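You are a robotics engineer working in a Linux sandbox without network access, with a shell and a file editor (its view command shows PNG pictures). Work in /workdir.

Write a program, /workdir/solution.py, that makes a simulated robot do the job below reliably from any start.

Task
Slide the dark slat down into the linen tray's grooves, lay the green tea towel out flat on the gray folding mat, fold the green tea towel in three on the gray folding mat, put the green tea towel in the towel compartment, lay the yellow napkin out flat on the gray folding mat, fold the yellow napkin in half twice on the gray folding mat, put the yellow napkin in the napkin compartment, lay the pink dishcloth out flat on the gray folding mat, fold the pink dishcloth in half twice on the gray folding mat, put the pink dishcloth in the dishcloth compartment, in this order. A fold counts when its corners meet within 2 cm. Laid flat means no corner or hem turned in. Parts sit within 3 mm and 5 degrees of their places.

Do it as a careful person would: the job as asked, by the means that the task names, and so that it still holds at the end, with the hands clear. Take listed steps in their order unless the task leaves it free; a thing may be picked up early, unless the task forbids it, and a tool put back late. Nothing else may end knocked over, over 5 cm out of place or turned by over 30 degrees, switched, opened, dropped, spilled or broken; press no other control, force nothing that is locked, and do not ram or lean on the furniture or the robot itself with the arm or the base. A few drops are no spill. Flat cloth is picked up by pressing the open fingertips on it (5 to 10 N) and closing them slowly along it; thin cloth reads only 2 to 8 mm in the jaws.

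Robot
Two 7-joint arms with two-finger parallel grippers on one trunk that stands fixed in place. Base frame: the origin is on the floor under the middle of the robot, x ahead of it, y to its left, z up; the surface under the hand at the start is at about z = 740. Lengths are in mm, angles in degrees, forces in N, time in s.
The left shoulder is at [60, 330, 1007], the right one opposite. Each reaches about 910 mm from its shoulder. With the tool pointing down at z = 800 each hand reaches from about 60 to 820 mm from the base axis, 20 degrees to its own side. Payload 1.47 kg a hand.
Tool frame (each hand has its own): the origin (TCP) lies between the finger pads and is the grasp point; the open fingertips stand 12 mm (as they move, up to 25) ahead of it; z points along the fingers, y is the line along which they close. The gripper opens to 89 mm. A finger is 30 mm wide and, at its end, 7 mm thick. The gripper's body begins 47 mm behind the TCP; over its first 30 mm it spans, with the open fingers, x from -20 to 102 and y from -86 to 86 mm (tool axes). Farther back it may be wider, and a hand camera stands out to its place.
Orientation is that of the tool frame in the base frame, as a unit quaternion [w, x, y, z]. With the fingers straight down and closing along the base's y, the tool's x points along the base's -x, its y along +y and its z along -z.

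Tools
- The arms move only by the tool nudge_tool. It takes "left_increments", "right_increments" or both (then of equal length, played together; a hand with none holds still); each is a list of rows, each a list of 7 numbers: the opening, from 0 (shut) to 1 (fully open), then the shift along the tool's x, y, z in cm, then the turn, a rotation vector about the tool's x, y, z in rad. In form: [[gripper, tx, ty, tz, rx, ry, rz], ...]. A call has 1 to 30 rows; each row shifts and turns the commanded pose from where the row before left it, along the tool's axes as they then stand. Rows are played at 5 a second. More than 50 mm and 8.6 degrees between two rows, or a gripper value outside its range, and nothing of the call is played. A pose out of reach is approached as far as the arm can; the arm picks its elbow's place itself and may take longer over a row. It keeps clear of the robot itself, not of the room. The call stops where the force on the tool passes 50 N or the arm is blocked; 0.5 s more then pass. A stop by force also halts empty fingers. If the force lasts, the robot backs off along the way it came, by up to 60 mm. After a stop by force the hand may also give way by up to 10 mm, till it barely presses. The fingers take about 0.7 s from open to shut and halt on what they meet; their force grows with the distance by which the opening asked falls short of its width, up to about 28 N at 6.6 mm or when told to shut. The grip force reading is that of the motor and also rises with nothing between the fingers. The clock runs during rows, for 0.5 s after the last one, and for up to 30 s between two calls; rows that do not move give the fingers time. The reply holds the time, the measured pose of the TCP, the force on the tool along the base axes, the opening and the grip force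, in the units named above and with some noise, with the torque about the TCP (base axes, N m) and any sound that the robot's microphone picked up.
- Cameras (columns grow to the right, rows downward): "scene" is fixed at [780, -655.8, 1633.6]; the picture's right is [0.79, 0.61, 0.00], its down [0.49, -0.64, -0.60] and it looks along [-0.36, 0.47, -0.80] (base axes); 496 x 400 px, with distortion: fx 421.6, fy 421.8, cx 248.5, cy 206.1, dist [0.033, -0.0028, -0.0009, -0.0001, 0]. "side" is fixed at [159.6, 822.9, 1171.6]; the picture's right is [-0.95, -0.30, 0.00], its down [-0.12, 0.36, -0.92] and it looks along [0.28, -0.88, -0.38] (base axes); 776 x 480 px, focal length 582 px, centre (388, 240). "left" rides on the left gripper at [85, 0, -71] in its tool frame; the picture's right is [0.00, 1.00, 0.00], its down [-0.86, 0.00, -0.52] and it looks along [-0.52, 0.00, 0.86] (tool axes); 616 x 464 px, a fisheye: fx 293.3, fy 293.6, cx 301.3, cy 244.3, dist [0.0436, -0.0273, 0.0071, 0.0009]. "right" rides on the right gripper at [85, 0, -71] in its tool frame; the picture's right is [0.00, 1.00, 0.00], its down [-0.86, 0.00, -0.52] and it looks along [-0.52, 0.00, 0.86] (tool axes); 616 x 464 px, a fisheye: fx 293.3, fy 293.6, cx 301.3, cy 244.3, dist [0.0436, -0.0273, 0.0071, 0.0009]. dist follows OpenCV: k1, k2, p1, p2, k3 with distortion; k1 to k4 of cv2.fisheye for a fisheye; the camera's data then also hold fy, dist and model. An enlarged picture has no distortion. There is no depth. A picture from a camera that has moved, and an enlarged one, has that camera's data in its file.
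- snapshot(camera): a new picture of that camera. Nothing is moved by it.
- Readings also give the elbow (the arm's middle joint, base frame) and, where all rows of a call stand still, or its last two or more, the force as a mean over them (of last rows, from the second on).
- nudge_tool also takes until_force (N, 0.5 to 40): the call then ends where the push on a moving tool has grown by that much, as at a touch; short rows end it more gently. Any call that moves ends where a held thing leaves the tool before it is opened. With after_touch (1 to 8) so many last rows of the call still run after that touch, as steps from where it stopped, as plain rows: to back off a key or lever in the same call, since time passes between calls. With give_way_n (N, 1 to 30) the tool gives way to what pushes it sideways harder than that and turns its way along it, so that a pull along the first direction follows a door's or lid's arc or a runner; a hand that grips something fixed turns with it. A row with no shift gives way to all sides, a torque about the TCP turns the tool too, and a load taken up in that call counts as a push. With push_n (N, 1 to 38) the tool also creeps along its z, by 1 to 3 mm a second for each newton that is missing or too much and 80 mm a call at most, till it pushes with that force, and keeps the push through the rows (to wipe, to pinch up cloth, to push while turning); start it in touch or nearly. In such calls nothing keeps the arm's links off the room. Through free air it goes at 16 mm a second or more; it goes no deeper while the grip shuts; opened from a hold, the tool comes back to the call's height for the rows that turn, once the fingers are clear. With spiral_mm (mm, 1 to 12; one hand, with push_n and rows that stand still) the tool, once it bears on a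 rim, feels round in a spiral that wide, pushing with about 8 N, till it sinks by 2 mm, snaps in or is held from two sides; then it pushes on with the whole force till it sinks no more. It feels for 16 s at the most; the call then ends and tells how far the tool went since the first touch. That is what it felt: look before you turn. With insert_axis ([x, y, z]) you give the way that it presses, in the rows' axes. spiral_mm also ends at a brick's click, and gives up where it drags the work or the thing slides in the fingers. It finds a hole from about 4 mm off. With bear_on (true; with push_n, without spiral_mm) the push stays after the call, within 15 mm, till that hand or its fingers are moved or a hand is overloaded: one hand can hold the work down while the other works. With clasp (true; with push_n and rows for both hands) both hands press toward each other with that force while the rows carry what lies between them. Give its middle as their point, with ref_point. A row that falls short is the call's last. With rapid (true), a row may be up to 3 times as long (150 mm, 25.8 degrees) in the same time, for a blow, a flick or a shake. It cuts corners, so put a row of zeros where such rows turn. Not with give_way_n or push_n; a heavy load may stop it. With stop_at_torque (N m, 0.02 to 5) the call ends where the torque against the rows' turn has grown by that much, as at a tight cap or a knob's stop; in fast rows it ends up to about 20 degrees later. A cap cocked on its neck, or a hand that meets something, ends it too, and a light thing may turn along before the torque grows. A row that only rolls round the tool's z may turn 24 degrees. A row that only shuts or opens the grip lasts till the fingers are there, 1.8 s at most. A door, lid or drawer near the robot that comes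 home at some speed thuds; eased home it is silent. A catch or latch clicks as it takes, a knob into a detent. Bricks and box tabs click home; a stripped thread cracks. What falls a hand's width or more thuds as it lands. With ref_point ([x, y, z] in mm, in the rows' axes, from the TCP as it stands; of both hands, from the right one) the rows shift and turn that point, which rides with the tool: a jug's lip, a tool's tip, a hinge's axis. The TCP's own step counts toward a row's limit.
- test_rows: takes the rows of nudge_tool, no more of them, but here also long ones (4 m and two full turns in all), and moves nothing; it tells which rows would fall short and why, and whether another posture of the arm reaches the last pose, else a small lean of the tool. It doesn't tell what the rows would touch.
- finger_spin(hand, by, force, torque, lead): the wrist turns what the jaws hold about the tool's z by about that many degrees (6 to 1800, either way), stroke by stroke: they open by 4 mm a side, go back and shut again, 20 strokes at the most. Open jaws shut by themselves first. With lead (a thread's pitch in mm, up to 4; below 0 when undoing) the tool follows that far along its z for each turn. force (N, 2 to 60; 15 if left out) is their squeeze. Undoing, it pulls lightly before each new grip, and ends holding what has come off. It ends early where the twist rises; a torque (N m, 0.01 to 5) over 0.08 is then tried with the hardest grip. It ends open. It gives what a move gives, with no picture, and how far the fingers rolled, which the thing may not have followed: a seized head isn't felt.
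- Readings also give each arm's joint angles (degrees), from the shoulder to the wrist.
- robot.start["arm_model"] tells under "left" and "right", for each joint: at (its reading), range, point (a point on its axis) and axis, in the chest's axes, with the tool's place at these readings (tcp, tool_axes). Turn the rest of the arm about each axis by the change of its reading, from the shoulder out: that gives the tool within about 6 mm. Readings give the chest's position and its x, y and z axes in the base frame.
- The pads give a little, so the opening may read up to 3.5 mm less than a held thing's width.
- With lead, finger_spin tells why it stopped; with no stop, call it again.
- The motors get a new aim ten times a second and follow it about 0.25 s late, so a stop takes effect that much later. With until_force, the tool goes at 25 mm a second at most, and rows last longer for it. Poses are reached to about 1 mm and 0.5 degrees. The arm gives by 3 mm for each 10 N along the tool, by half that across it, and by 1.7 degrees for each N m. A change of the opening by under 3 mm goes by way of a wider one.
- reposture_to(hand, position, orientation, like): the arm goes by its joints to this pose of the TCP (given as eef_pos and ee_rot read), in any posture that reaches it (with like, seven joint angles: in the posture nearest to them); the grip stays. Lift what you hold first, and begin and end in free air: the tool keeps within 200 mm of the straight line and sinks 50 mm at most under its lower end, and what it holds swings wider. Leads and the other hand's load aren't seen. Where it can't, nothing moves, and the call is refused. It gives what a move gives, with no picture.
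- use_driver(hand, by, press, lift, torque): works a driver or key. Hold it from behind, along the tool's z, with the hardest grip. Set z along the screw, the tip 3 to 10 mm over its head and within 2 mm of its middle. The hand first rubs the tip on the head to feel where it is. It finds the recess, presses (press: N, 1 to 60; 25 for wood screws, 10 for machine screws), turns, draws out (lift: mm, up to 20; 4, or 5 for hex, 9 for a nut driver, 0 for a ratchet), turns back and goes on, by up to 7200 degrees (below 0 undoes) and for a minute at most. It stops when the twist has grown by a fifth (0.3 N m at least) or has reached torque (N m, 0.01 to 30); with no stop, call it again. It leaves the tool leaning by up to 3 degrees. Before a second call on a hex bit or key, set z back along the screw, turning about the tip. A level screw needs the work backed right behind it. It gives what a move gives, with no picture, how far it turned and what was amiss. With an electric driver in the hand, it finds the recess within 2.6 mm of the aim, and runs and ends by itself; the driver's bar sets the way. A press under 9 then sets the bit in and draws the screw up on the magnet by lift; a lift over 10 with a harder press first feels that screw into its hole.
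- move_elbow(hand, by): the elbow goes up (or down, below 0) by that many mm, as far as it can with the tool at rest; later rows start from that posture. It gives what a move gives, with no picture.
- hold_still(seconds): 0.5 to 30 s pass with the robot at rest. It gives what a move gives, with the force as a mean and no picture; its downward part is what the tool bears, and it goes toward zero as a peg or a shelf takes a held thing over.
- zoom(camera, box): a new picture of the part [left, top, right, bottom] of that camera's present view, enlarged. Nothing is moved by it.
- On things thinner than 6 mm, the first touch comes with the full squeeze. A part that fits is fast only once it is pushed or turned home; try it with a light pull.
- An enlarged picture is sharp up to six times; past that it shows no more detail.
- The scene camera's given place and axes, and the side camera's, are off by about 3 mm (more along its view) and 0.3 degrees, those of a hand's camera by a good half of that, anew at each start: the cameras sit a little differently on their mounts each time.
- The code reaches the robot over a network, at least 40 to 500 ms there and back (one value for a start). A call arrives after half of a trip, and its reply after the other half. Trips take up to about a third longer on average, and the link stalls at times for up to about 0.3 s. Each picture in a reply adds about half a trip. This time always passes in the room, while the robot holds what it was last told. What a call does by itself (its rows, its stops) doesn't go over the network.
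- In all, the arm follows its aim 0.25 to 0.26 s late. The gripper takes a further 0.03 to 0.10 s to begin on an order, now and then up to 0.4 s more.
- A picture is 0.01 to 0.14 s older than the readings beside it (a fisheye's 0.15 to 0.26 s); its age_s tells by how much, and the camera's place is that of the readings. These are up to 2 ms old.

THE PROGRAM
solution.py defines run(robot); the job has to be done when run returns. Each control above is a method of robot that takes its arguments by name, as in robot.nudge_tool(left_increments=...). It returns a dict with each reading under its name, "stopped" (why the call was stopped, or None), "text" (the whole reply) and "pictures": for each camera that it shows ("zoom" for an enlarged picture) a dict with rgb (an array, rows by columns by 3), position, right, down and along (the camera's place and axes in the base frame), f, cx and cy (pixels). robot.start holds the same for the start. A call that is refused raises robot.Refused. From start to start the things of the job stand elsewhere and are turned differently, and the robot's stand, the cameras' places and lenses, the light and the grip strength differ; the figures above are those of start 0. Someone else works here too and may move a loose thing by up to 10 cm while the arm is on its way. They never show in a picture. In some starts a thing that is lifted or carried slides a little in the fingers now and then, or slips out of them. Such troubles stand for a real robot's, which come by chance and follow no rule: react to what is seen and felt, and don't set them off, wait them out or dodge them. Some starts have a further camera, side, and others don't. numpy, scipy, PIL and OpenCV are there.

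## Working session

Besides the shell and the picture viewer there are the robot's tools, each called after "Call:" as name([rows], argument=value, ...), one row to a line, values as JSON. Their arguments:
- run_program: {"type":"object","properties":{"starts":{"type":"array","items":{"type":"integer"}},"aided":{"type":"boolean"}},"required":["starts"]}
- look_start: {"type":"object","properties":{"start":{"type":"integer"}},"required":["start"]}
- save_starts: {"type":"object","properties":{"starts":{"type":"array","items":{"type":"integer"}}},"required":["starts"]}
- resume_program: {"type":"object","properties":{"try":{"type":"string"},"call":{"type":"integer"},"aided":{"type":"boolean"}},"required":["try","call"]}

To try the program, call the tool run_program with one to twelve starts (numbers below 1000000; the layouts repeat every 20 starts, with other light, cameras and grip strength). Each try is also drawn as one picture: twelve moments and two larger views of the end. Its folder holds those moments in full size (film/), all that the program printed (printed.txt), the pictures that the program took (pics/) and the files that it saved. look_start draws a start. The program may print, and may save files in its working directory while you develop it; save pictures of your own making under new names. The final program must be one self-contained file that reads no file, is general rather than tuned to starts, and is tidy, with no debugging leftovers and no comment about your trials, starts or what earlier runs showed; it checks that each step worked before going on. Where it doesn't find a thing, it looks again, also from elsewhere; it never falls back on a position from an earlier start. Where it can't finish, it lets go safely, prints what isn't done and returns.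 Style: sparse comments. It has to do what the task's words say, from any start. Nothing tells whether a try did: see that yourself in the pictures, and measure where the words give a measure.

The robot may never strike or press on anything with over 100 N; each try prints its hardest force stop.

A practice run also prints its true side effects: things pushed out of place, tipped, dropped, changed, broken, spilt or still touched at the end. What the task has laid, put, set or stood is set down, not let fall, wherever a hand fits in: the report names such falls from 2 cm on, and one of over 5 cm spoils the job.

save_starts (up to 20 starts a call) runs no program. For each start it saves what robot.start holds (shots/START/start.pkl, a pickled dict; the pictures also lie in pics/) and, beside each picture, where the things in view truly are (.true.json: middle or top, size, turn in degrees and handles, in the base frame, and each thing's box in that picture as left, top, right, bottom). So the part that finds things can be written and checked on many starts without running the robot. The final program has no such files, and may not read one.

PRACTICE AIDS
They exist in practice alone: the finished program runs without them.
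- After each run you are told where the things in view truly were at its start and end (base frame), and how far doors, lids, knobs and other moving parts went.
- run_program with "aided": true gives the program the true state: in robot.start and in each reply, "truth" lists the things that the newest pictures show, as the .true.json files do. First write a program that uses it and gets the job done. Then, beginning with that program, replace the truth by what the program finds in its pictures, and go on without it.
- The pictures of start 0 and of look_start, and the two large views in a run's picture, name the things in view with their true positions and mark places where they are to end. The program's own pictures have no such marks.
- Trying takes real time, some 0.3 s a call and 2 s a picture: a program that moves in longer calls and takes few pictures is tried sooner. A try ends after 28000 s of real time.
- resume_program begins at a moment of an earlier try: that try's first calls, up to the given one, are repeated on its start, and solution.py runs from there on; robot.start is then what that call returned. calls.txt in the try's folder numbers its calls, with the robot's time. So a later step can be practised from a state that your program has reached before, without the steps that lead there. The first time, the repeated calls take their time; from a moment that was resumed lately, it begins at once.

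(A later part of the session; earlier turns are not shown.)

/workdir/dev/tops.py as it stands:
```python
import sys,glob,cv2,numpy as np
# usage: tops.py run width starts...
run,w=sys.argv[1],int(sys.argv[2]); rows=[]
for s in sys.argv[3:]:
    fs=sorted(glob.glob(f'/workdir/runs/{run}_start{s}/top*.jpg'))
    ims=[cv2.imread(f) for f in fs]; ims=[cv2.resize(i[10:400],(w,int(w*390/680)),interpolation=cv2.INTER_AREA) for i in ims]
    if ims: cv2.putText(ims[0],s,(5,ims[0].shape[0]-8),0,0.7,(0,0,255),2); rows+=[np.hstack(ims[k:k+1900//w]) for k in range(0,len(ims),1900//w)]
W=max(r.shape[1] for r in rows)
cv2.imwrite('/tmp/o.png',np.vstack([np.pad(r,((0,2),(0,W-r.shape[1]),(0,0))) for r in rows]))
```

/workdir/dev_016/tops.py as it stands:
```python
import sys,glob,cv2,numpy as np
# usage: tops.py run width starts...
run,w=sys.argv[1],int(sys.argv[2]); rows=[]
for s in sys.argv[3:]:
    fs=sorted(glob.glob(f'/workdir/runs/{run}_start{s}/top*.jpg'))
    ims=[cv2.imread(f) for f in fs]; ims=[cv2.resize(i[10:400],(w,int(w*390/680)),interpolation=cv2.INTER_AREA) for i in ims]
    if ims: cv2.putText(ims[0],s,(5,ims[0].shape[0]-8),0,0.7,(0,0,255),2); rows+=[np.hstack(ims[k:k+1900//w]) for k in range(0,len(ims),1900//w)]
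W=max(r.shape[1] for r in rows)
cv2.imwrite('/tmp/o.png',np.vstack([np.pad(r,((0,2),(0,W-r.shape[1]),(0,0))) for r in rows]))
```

View /tmp/o.png

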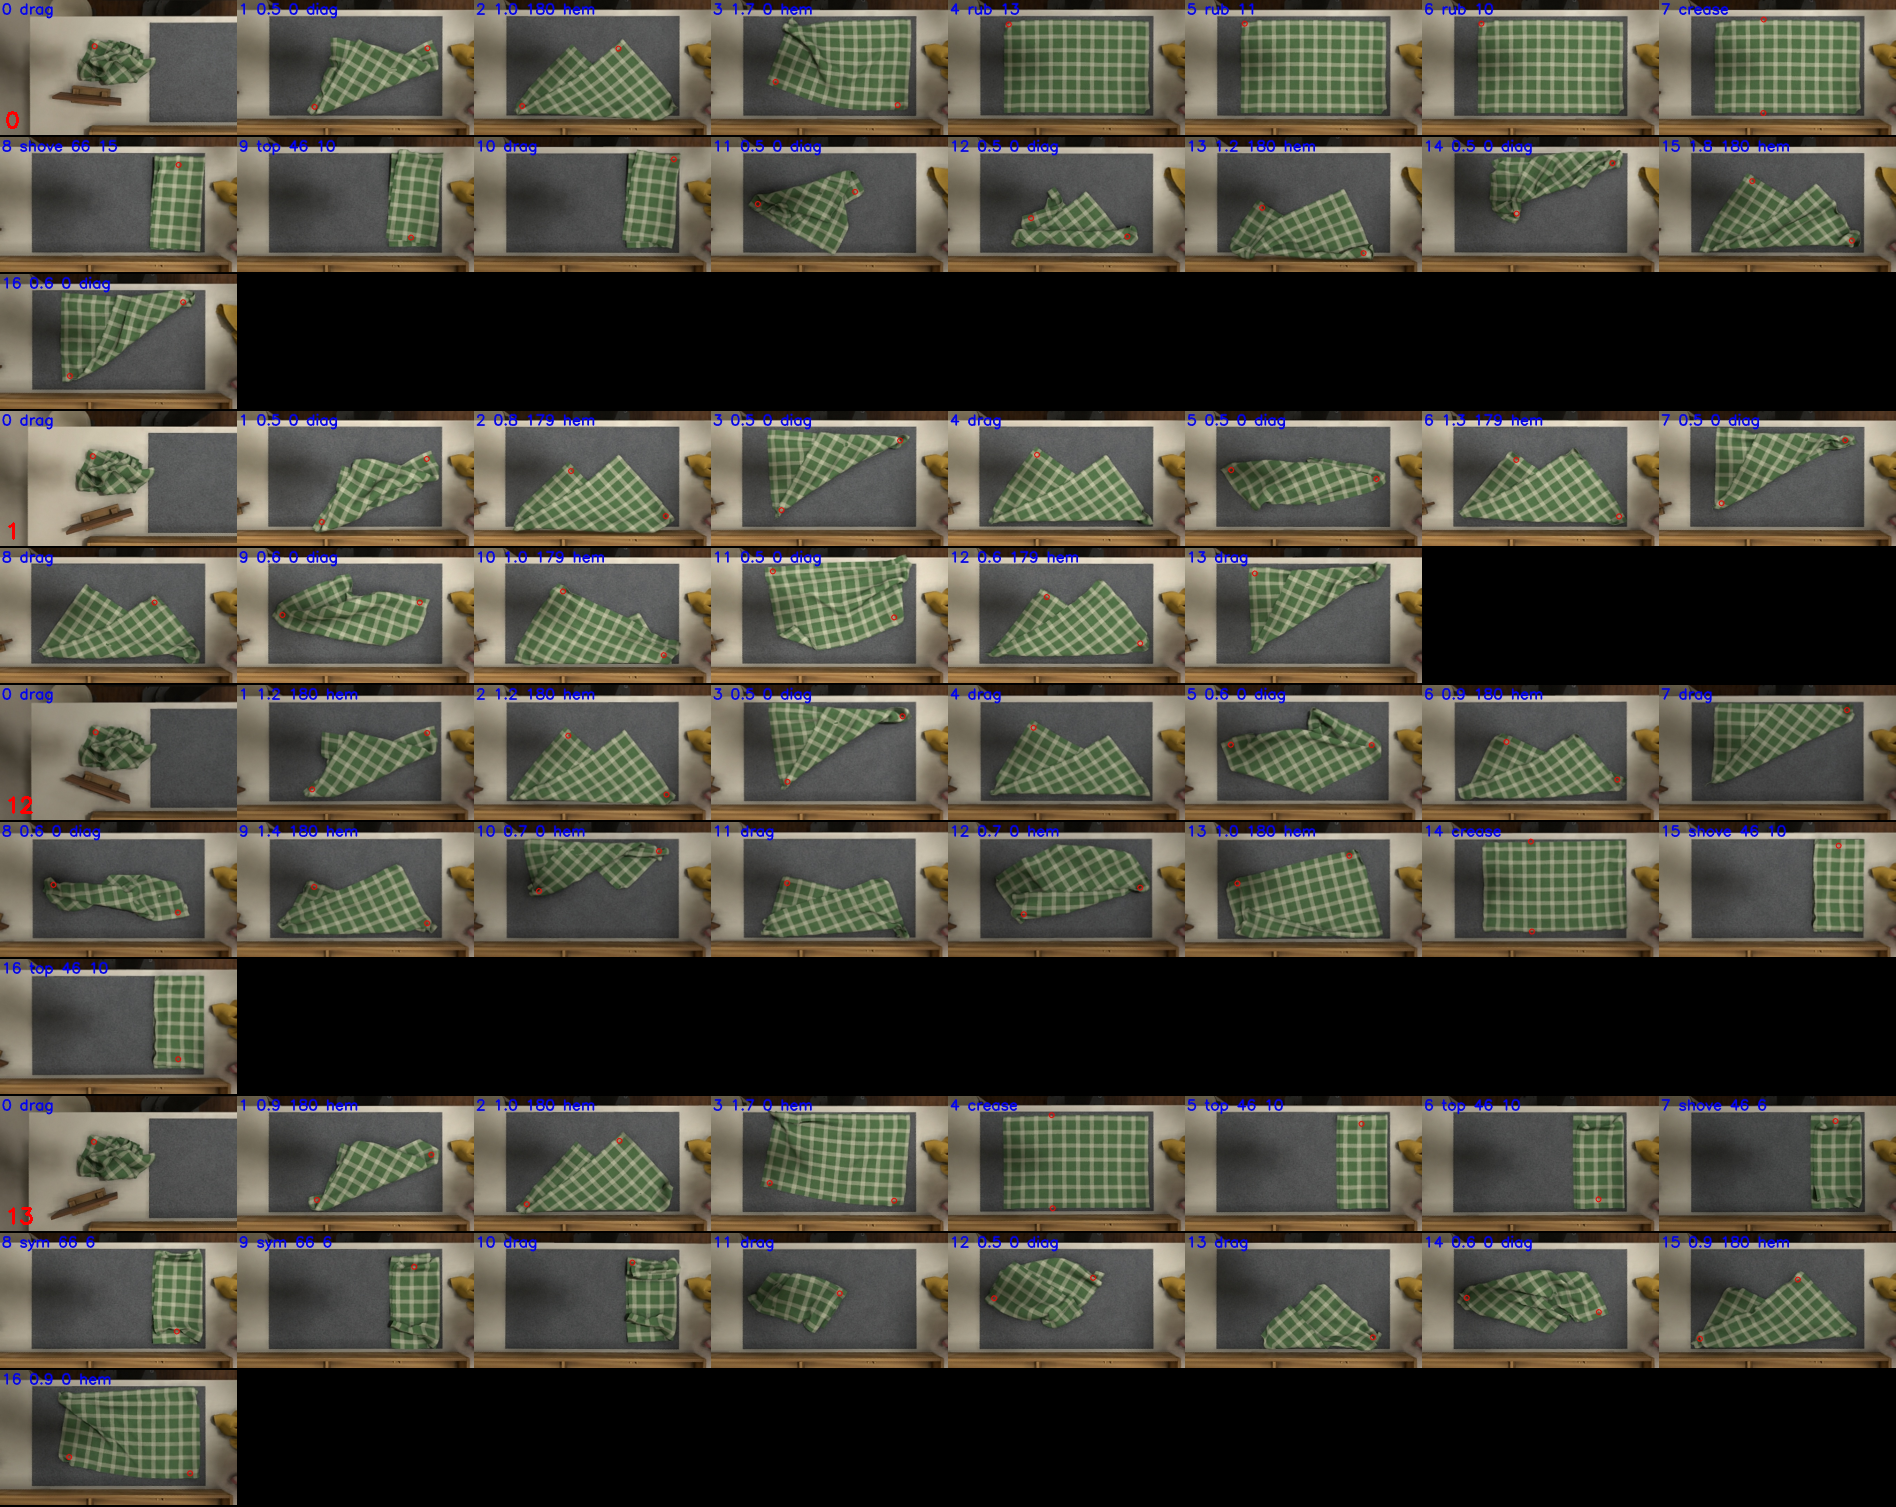

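```bash
cd /workdir; python3 dev/tops.py 017 210 3 7 19 46; cp /tmp/o.png /tmp/o1.png; python3 dev/tops.py 017 210 11 15 36 52
```

```text
(no output)
```

View /tmp/o1.png

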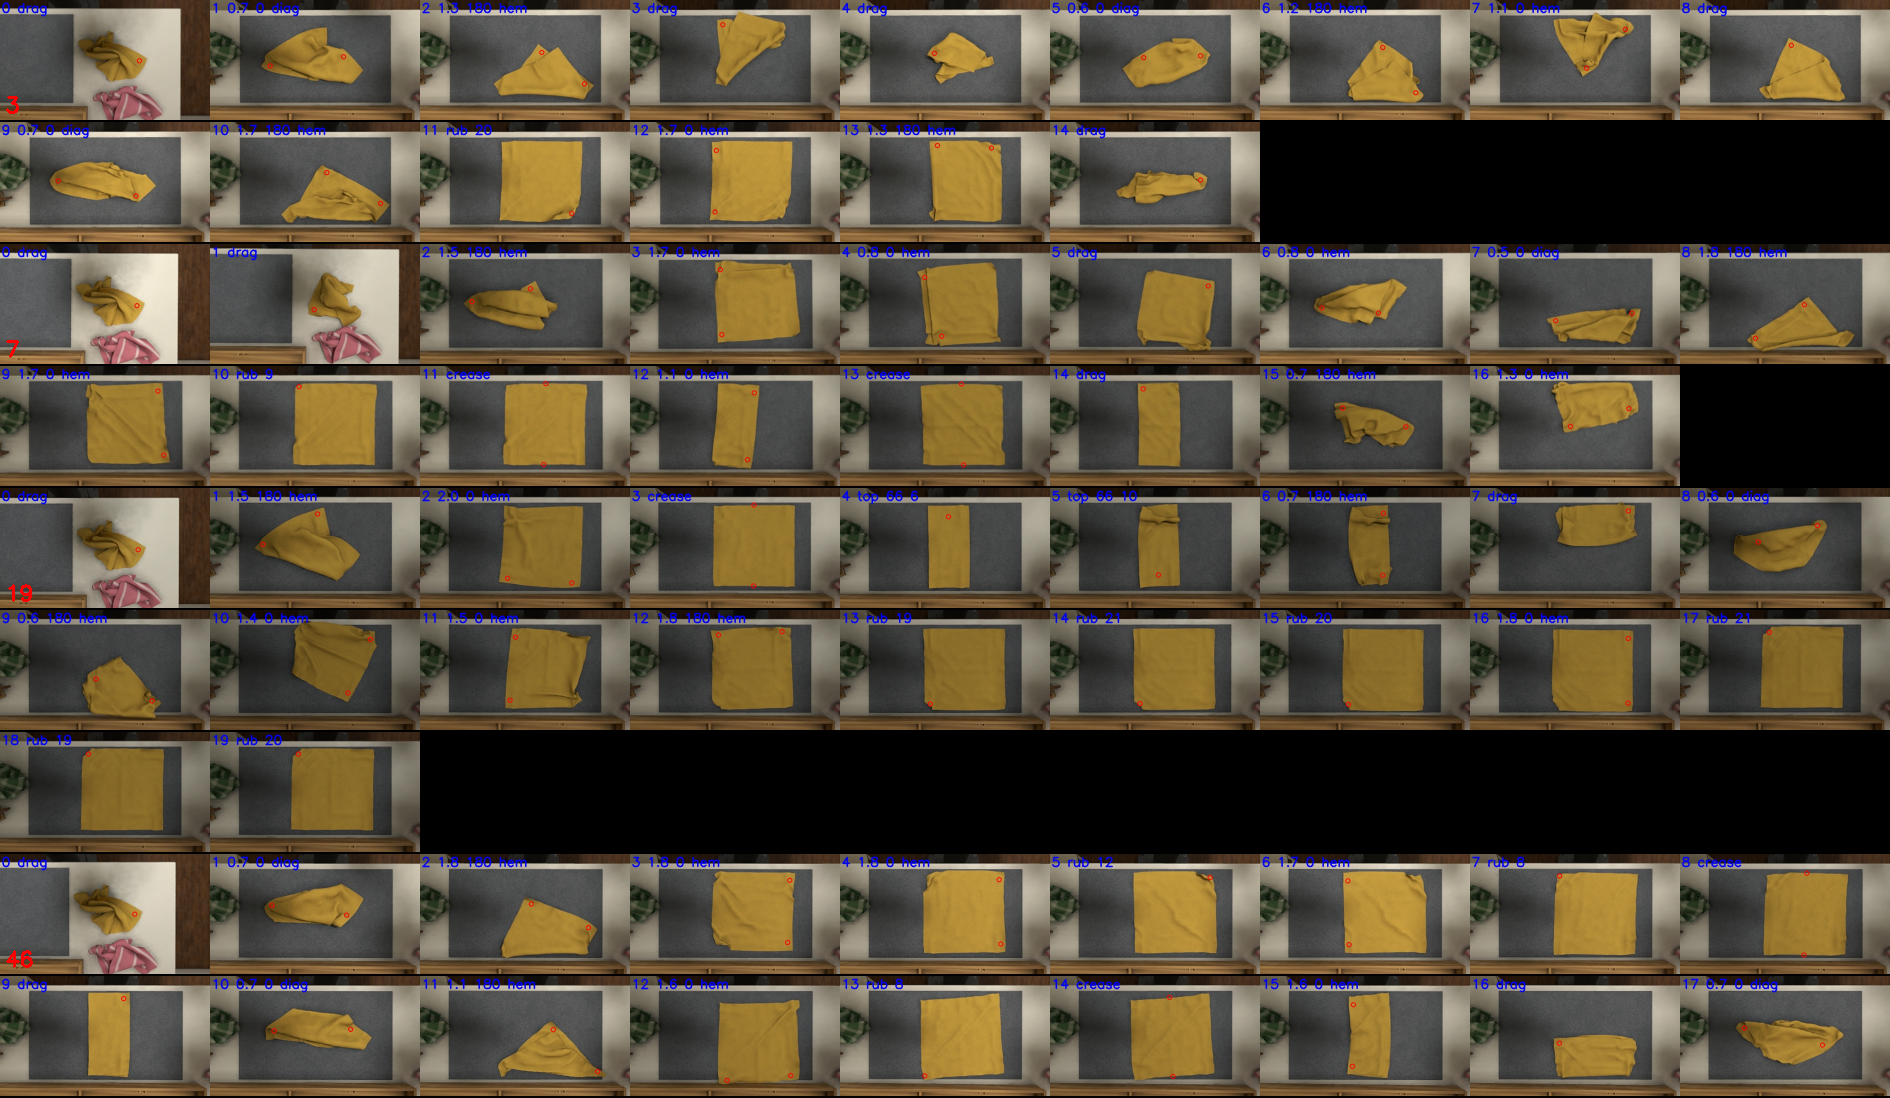

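View /tmp/o.png

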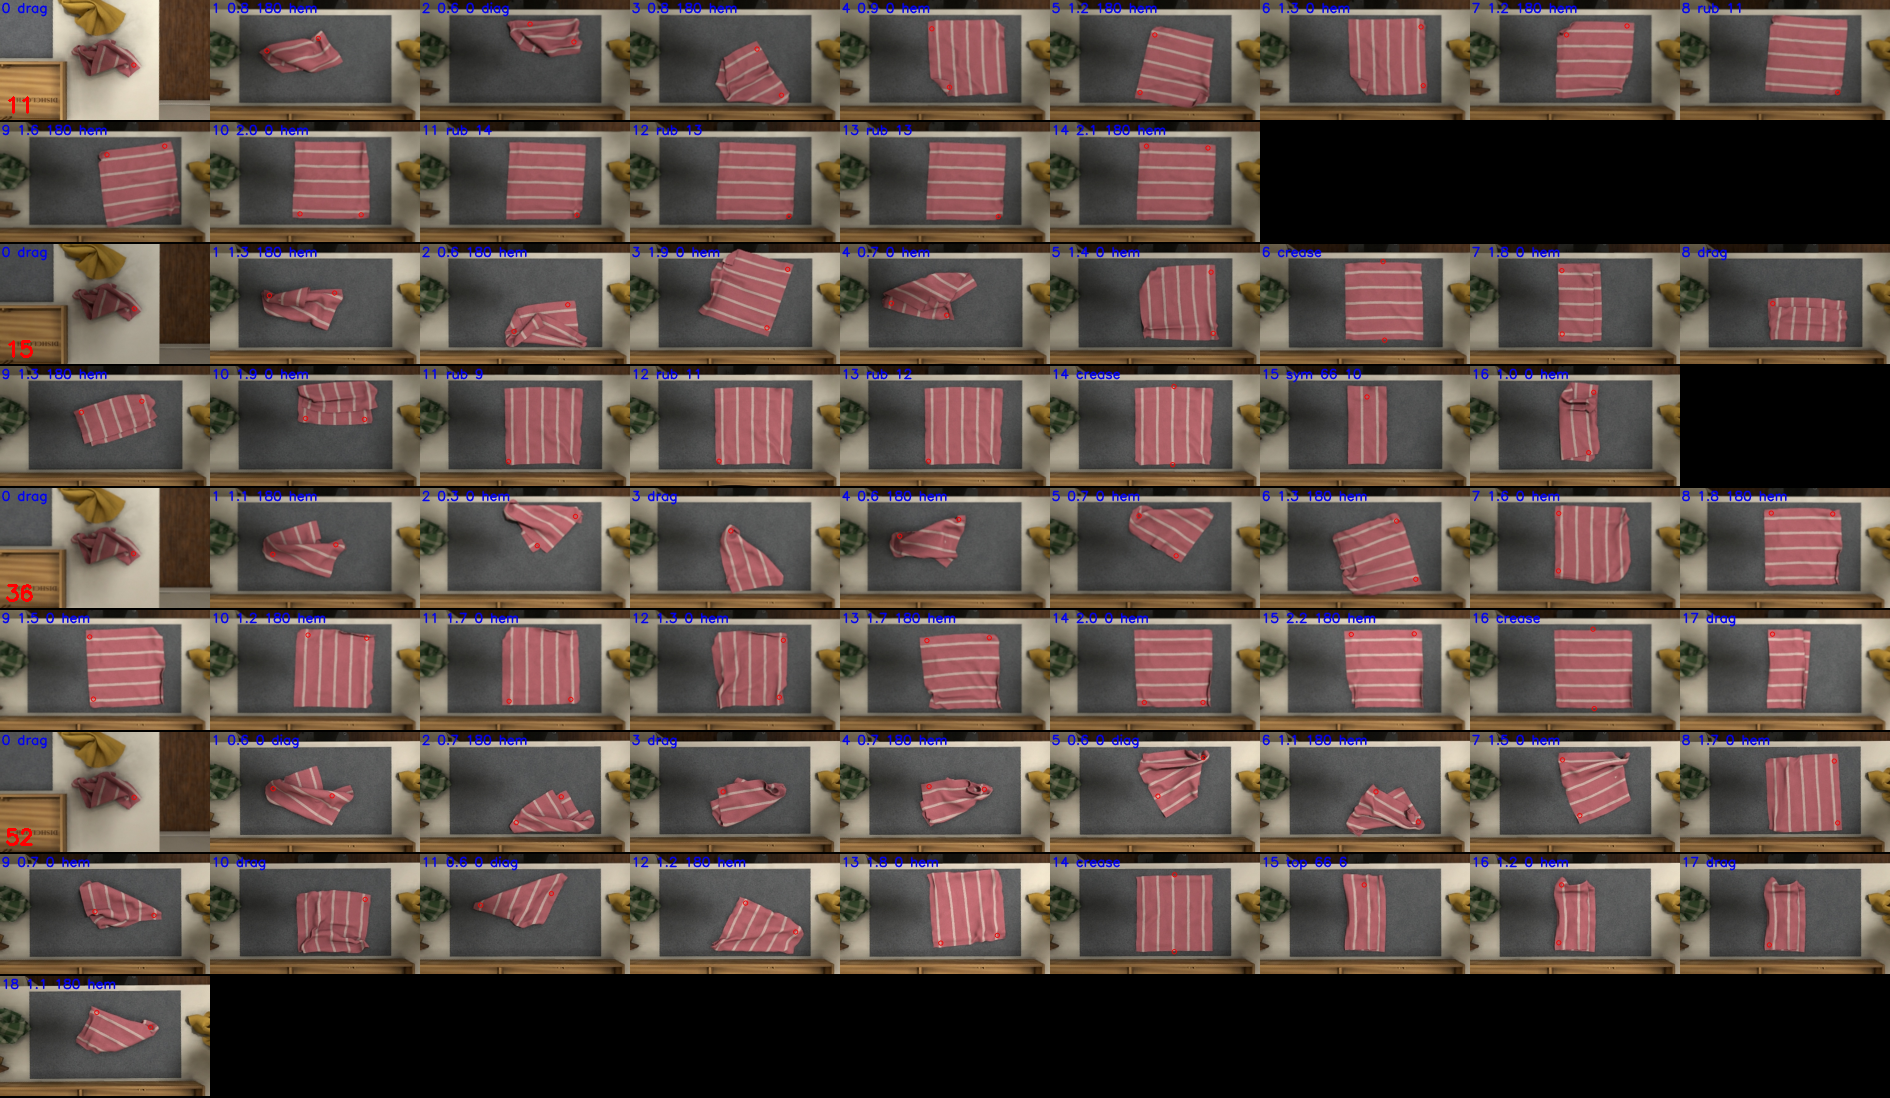

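```bash
cd /workdir; python3 - <<'E'
import glob,cv2,numpy as np
ims=[]
for s in (0,3,7,19,46,11,15):
    for f in sorted(glob.glob(f'runs/017_start{s}/ear*.jpg'),key=lambda f:(int(f.split('_')[-1][:-4]),f)):
        k=f.split('_')[-1]
        if ims and last==(s,k): continue
        last=(s,k); im=cv2.imread(f); im=cv2.resize(im,(236,236),interpolation=cv2.INTER_AREA); im=np.clip(im*(150/np.percentile(im,90)),0,255).astype(np.uint8)
        cv2.putText(im,f'{s} {f.split("/")[-1][3:-4]}',(3,14),0,0.5,(0,255,255),1); ims.append(im)
while len(ims)%8: ims.append(ims[0]*0)
cv2.imwrite('/tmp/o.png',np.vstack([np.hstack(ims[i:i+8]) for i in range(0,len(ims),8)]))
E
for s in 0 12 13 3 7 19 46 11 15 36 52; do grep -E "^(LOOK|SAVE)" runs/017_start$s/log.txt | grep -B1 -A1 crease | grep LOOK | cut -c1-100 | sed "s/^/$s /"; done
```

```text
0 LOOK green area 112449.0 True [269. 416. 270. 416.] misfit 9.3 [404. -39.] yaw -0
0 LOOK green area 40407.0 True [272. 147. 275. 145.] misfit 4.9 [402. 100.] yaw -3
12 LOOK green area 107273.0 True [408. 261. 411. 261.] misfit 7.4 [395. -29.] yaw 1
12 LOOK green area 39290.0 True [269. 145. 268. 145.] misfit 4.5 [393. 106.] yaw -1
13 LOOK green area 112901.0 True [417. 269. 416. 270.] misfit 4.7 [401. -43.] yaw 0
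13 LOOK green area 40710.0 True [148. 275. 147. 272.] misfit 4.7 [401.  98.] yaw -0
7 LOOK yellow area 69207.0 True [264. 261. 263. 261.] misfit 6.7 [400.  -6.] yaw -2
7 LOOK yellow area 35881.0 True [266. 132. 273. 133.] misfit 9.6 [404. -69.] yaw -5
7 LOOK yellow area 68848.0 True [264. 264. 257. 262.] misfit 6.4 [402. -13.] yaw 0
7 LOOK yellow area 36494.0 True [135. 266. 134. 272.] misfit 5.9 [401. -57.] yaw 1
19 LOOK yellow area 69442.0 True [260. 264. 265. 261.] misfit 3.4 [397.  -7.] yaw -1
19 LOOK yellow area 36200.0 True [134. 267. 133. 269.] misfit 4.1 [400. -56.] yaw 1
46 LOOK yellow area 70402.0 True [265. 267. 268. 260.] misfit 7.2 [407.  -2.] yaw -3
46 LOOK yellow area 36566.0 True [268. 133. 273. 135.] misfit 6.1 [401. -55.] yaw 0
46 LOOK yellow area 67354.0 True [255. 256. 265. 258.] misfit 7.4 [410. -15.] yaw 5
46 LOOK yellow area 35183.0 True [252. 131. 280. 132.] misfit 8.6 [405. -53.] yaw -0
15 LOOK pink area 65030.0 True [250. 257. 257. 254.] misfit 6.0 [393.  -9.] yaw 0
15 LOOK pink area 37167.0 True [141. 259. 143. 259.] misfit 5.9 [398. -54.] yaw 1
15 LOOK pink area 64268.0 True [257. 257. 247. 250.] misfit 11.5 [402. -10.] yaw -0
15 LOOK pink area 33812.0 True [132. 257. 129. 256.] misfit 8.0 [400. -62.] yaw -1
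36 LOOK pink area 65826.0 True [257. 258. 250. 258.] misfit 4.6 [402.  -9.] yaw -0
36 LOOK pink area 35215.0 True [261. 127. 262. 140.] misfit 7.5 [402. -60.] yaw -2
52 LOOK pink area 62725.0 True [248. 250. 250. 249.] misfit 3.2 [402.  -5.] yaw 1
52 LOOK pink area 33433.0 True [133. 250. 131. 251.] misfit 8.1 [400. -66.] yaw -3
```

View /tmp/o.png

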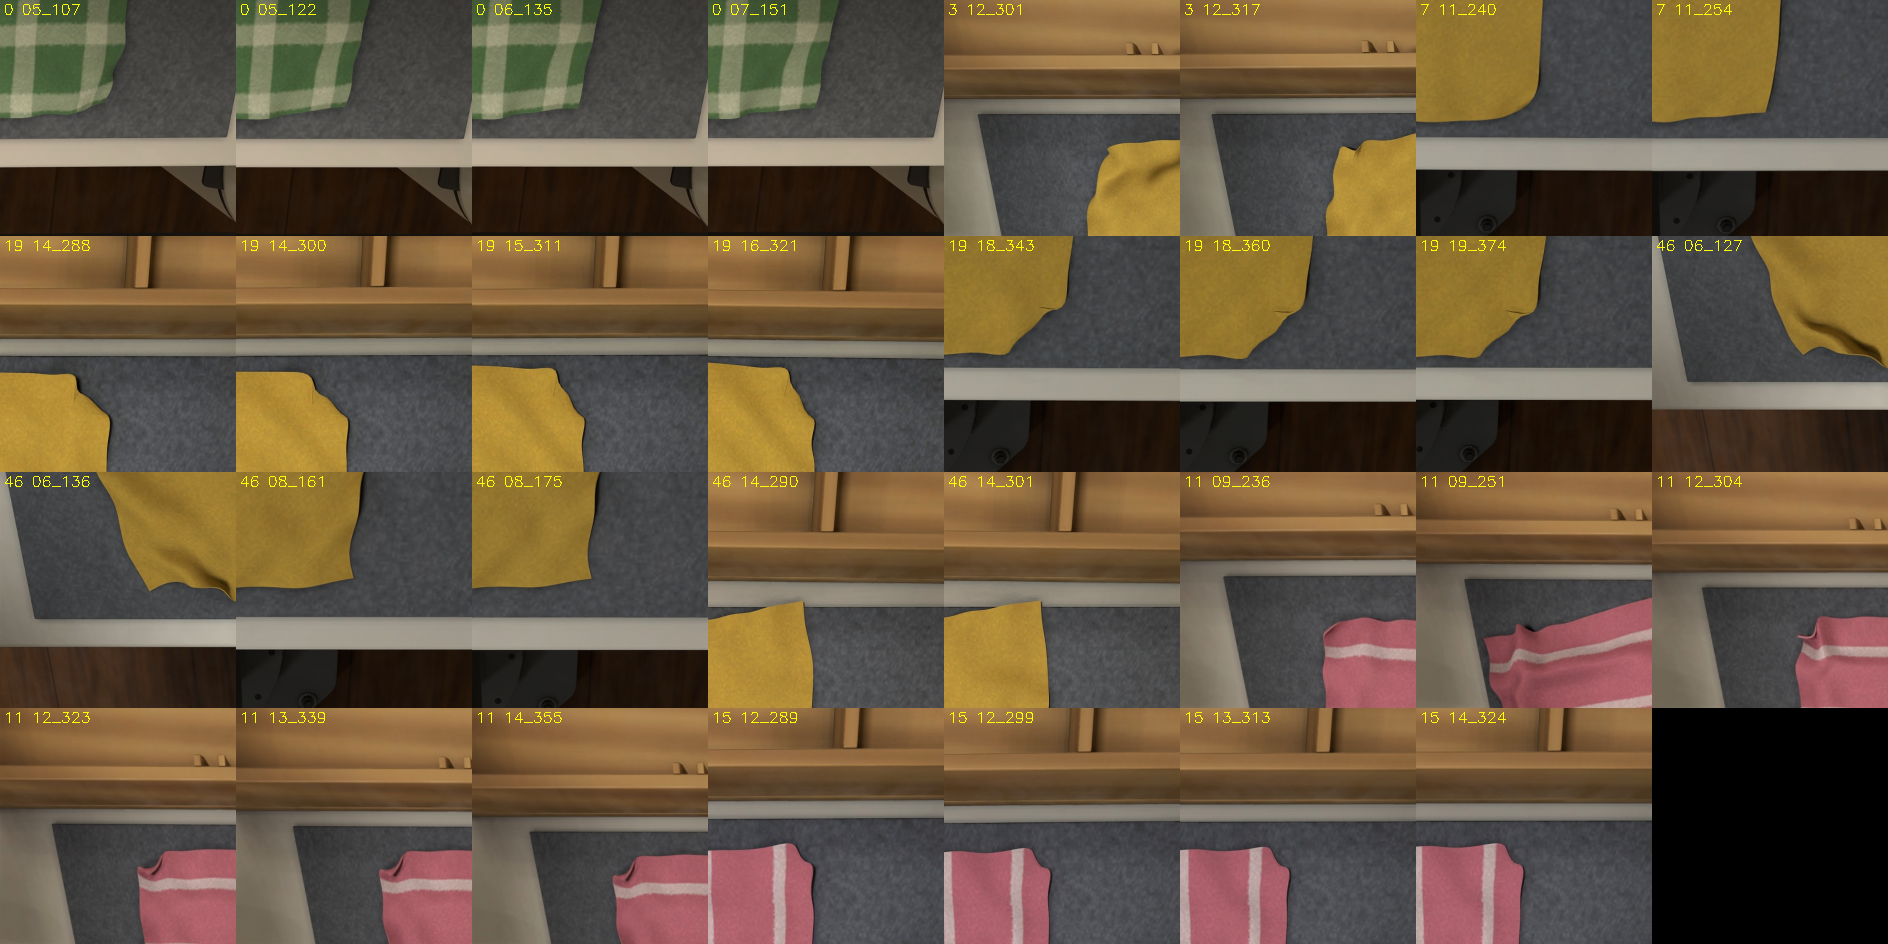

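```bash
cd /workdir; cat > dev/crop.py <<'E'
import sys,cv2,numpy as np
# crop.py run cols scale s:k,k,k ...
run,cols,sc=sys.argv[1],int(sys.argv[2]),float(sys.argv[3]); ims=[]
x0,x1=(220,570) if len(sys.argv)<5 or not sys.argv[4].startswith('w') else (100,620)
for a in sys.argv[4:]:
    if a=='w': continue
    s,ks=a.split(':')
    for k in ks.split(','):
        im=cv2.imread(f'/workdir/runs/{run}_start{s}/top{int(k):02d}.jpg')[25:375,x0:x1]
        im=np.clip(im*(190/np.percentile(im.max(2),85)),0,255).astype(np.uint8)
        im=cv2.resize(im,None,fx=sc,fy=sc,interpolation=cv2.INTER_AREA); cv2.putText(im,f'{s} {k}',(5,im.shape[0]-8),0,0.6,(0,255,255),2); ims.append(im)
while len(ims)%cols: ims.append(ims[0]*0)
cv2.imwrite('/tmp/o.png',np.vstack([np.hstack(ims[i:i+cols]) for i in range(0,len(ims),cols)]))
E
python3 dev/crop.py 017 6 0.9 36:7,8,9,10,11,12,13,14,15,16,17 11:4,5,6,7,8,10,11 46:3,4,5,6,7,8
```

```text
(no output)
```

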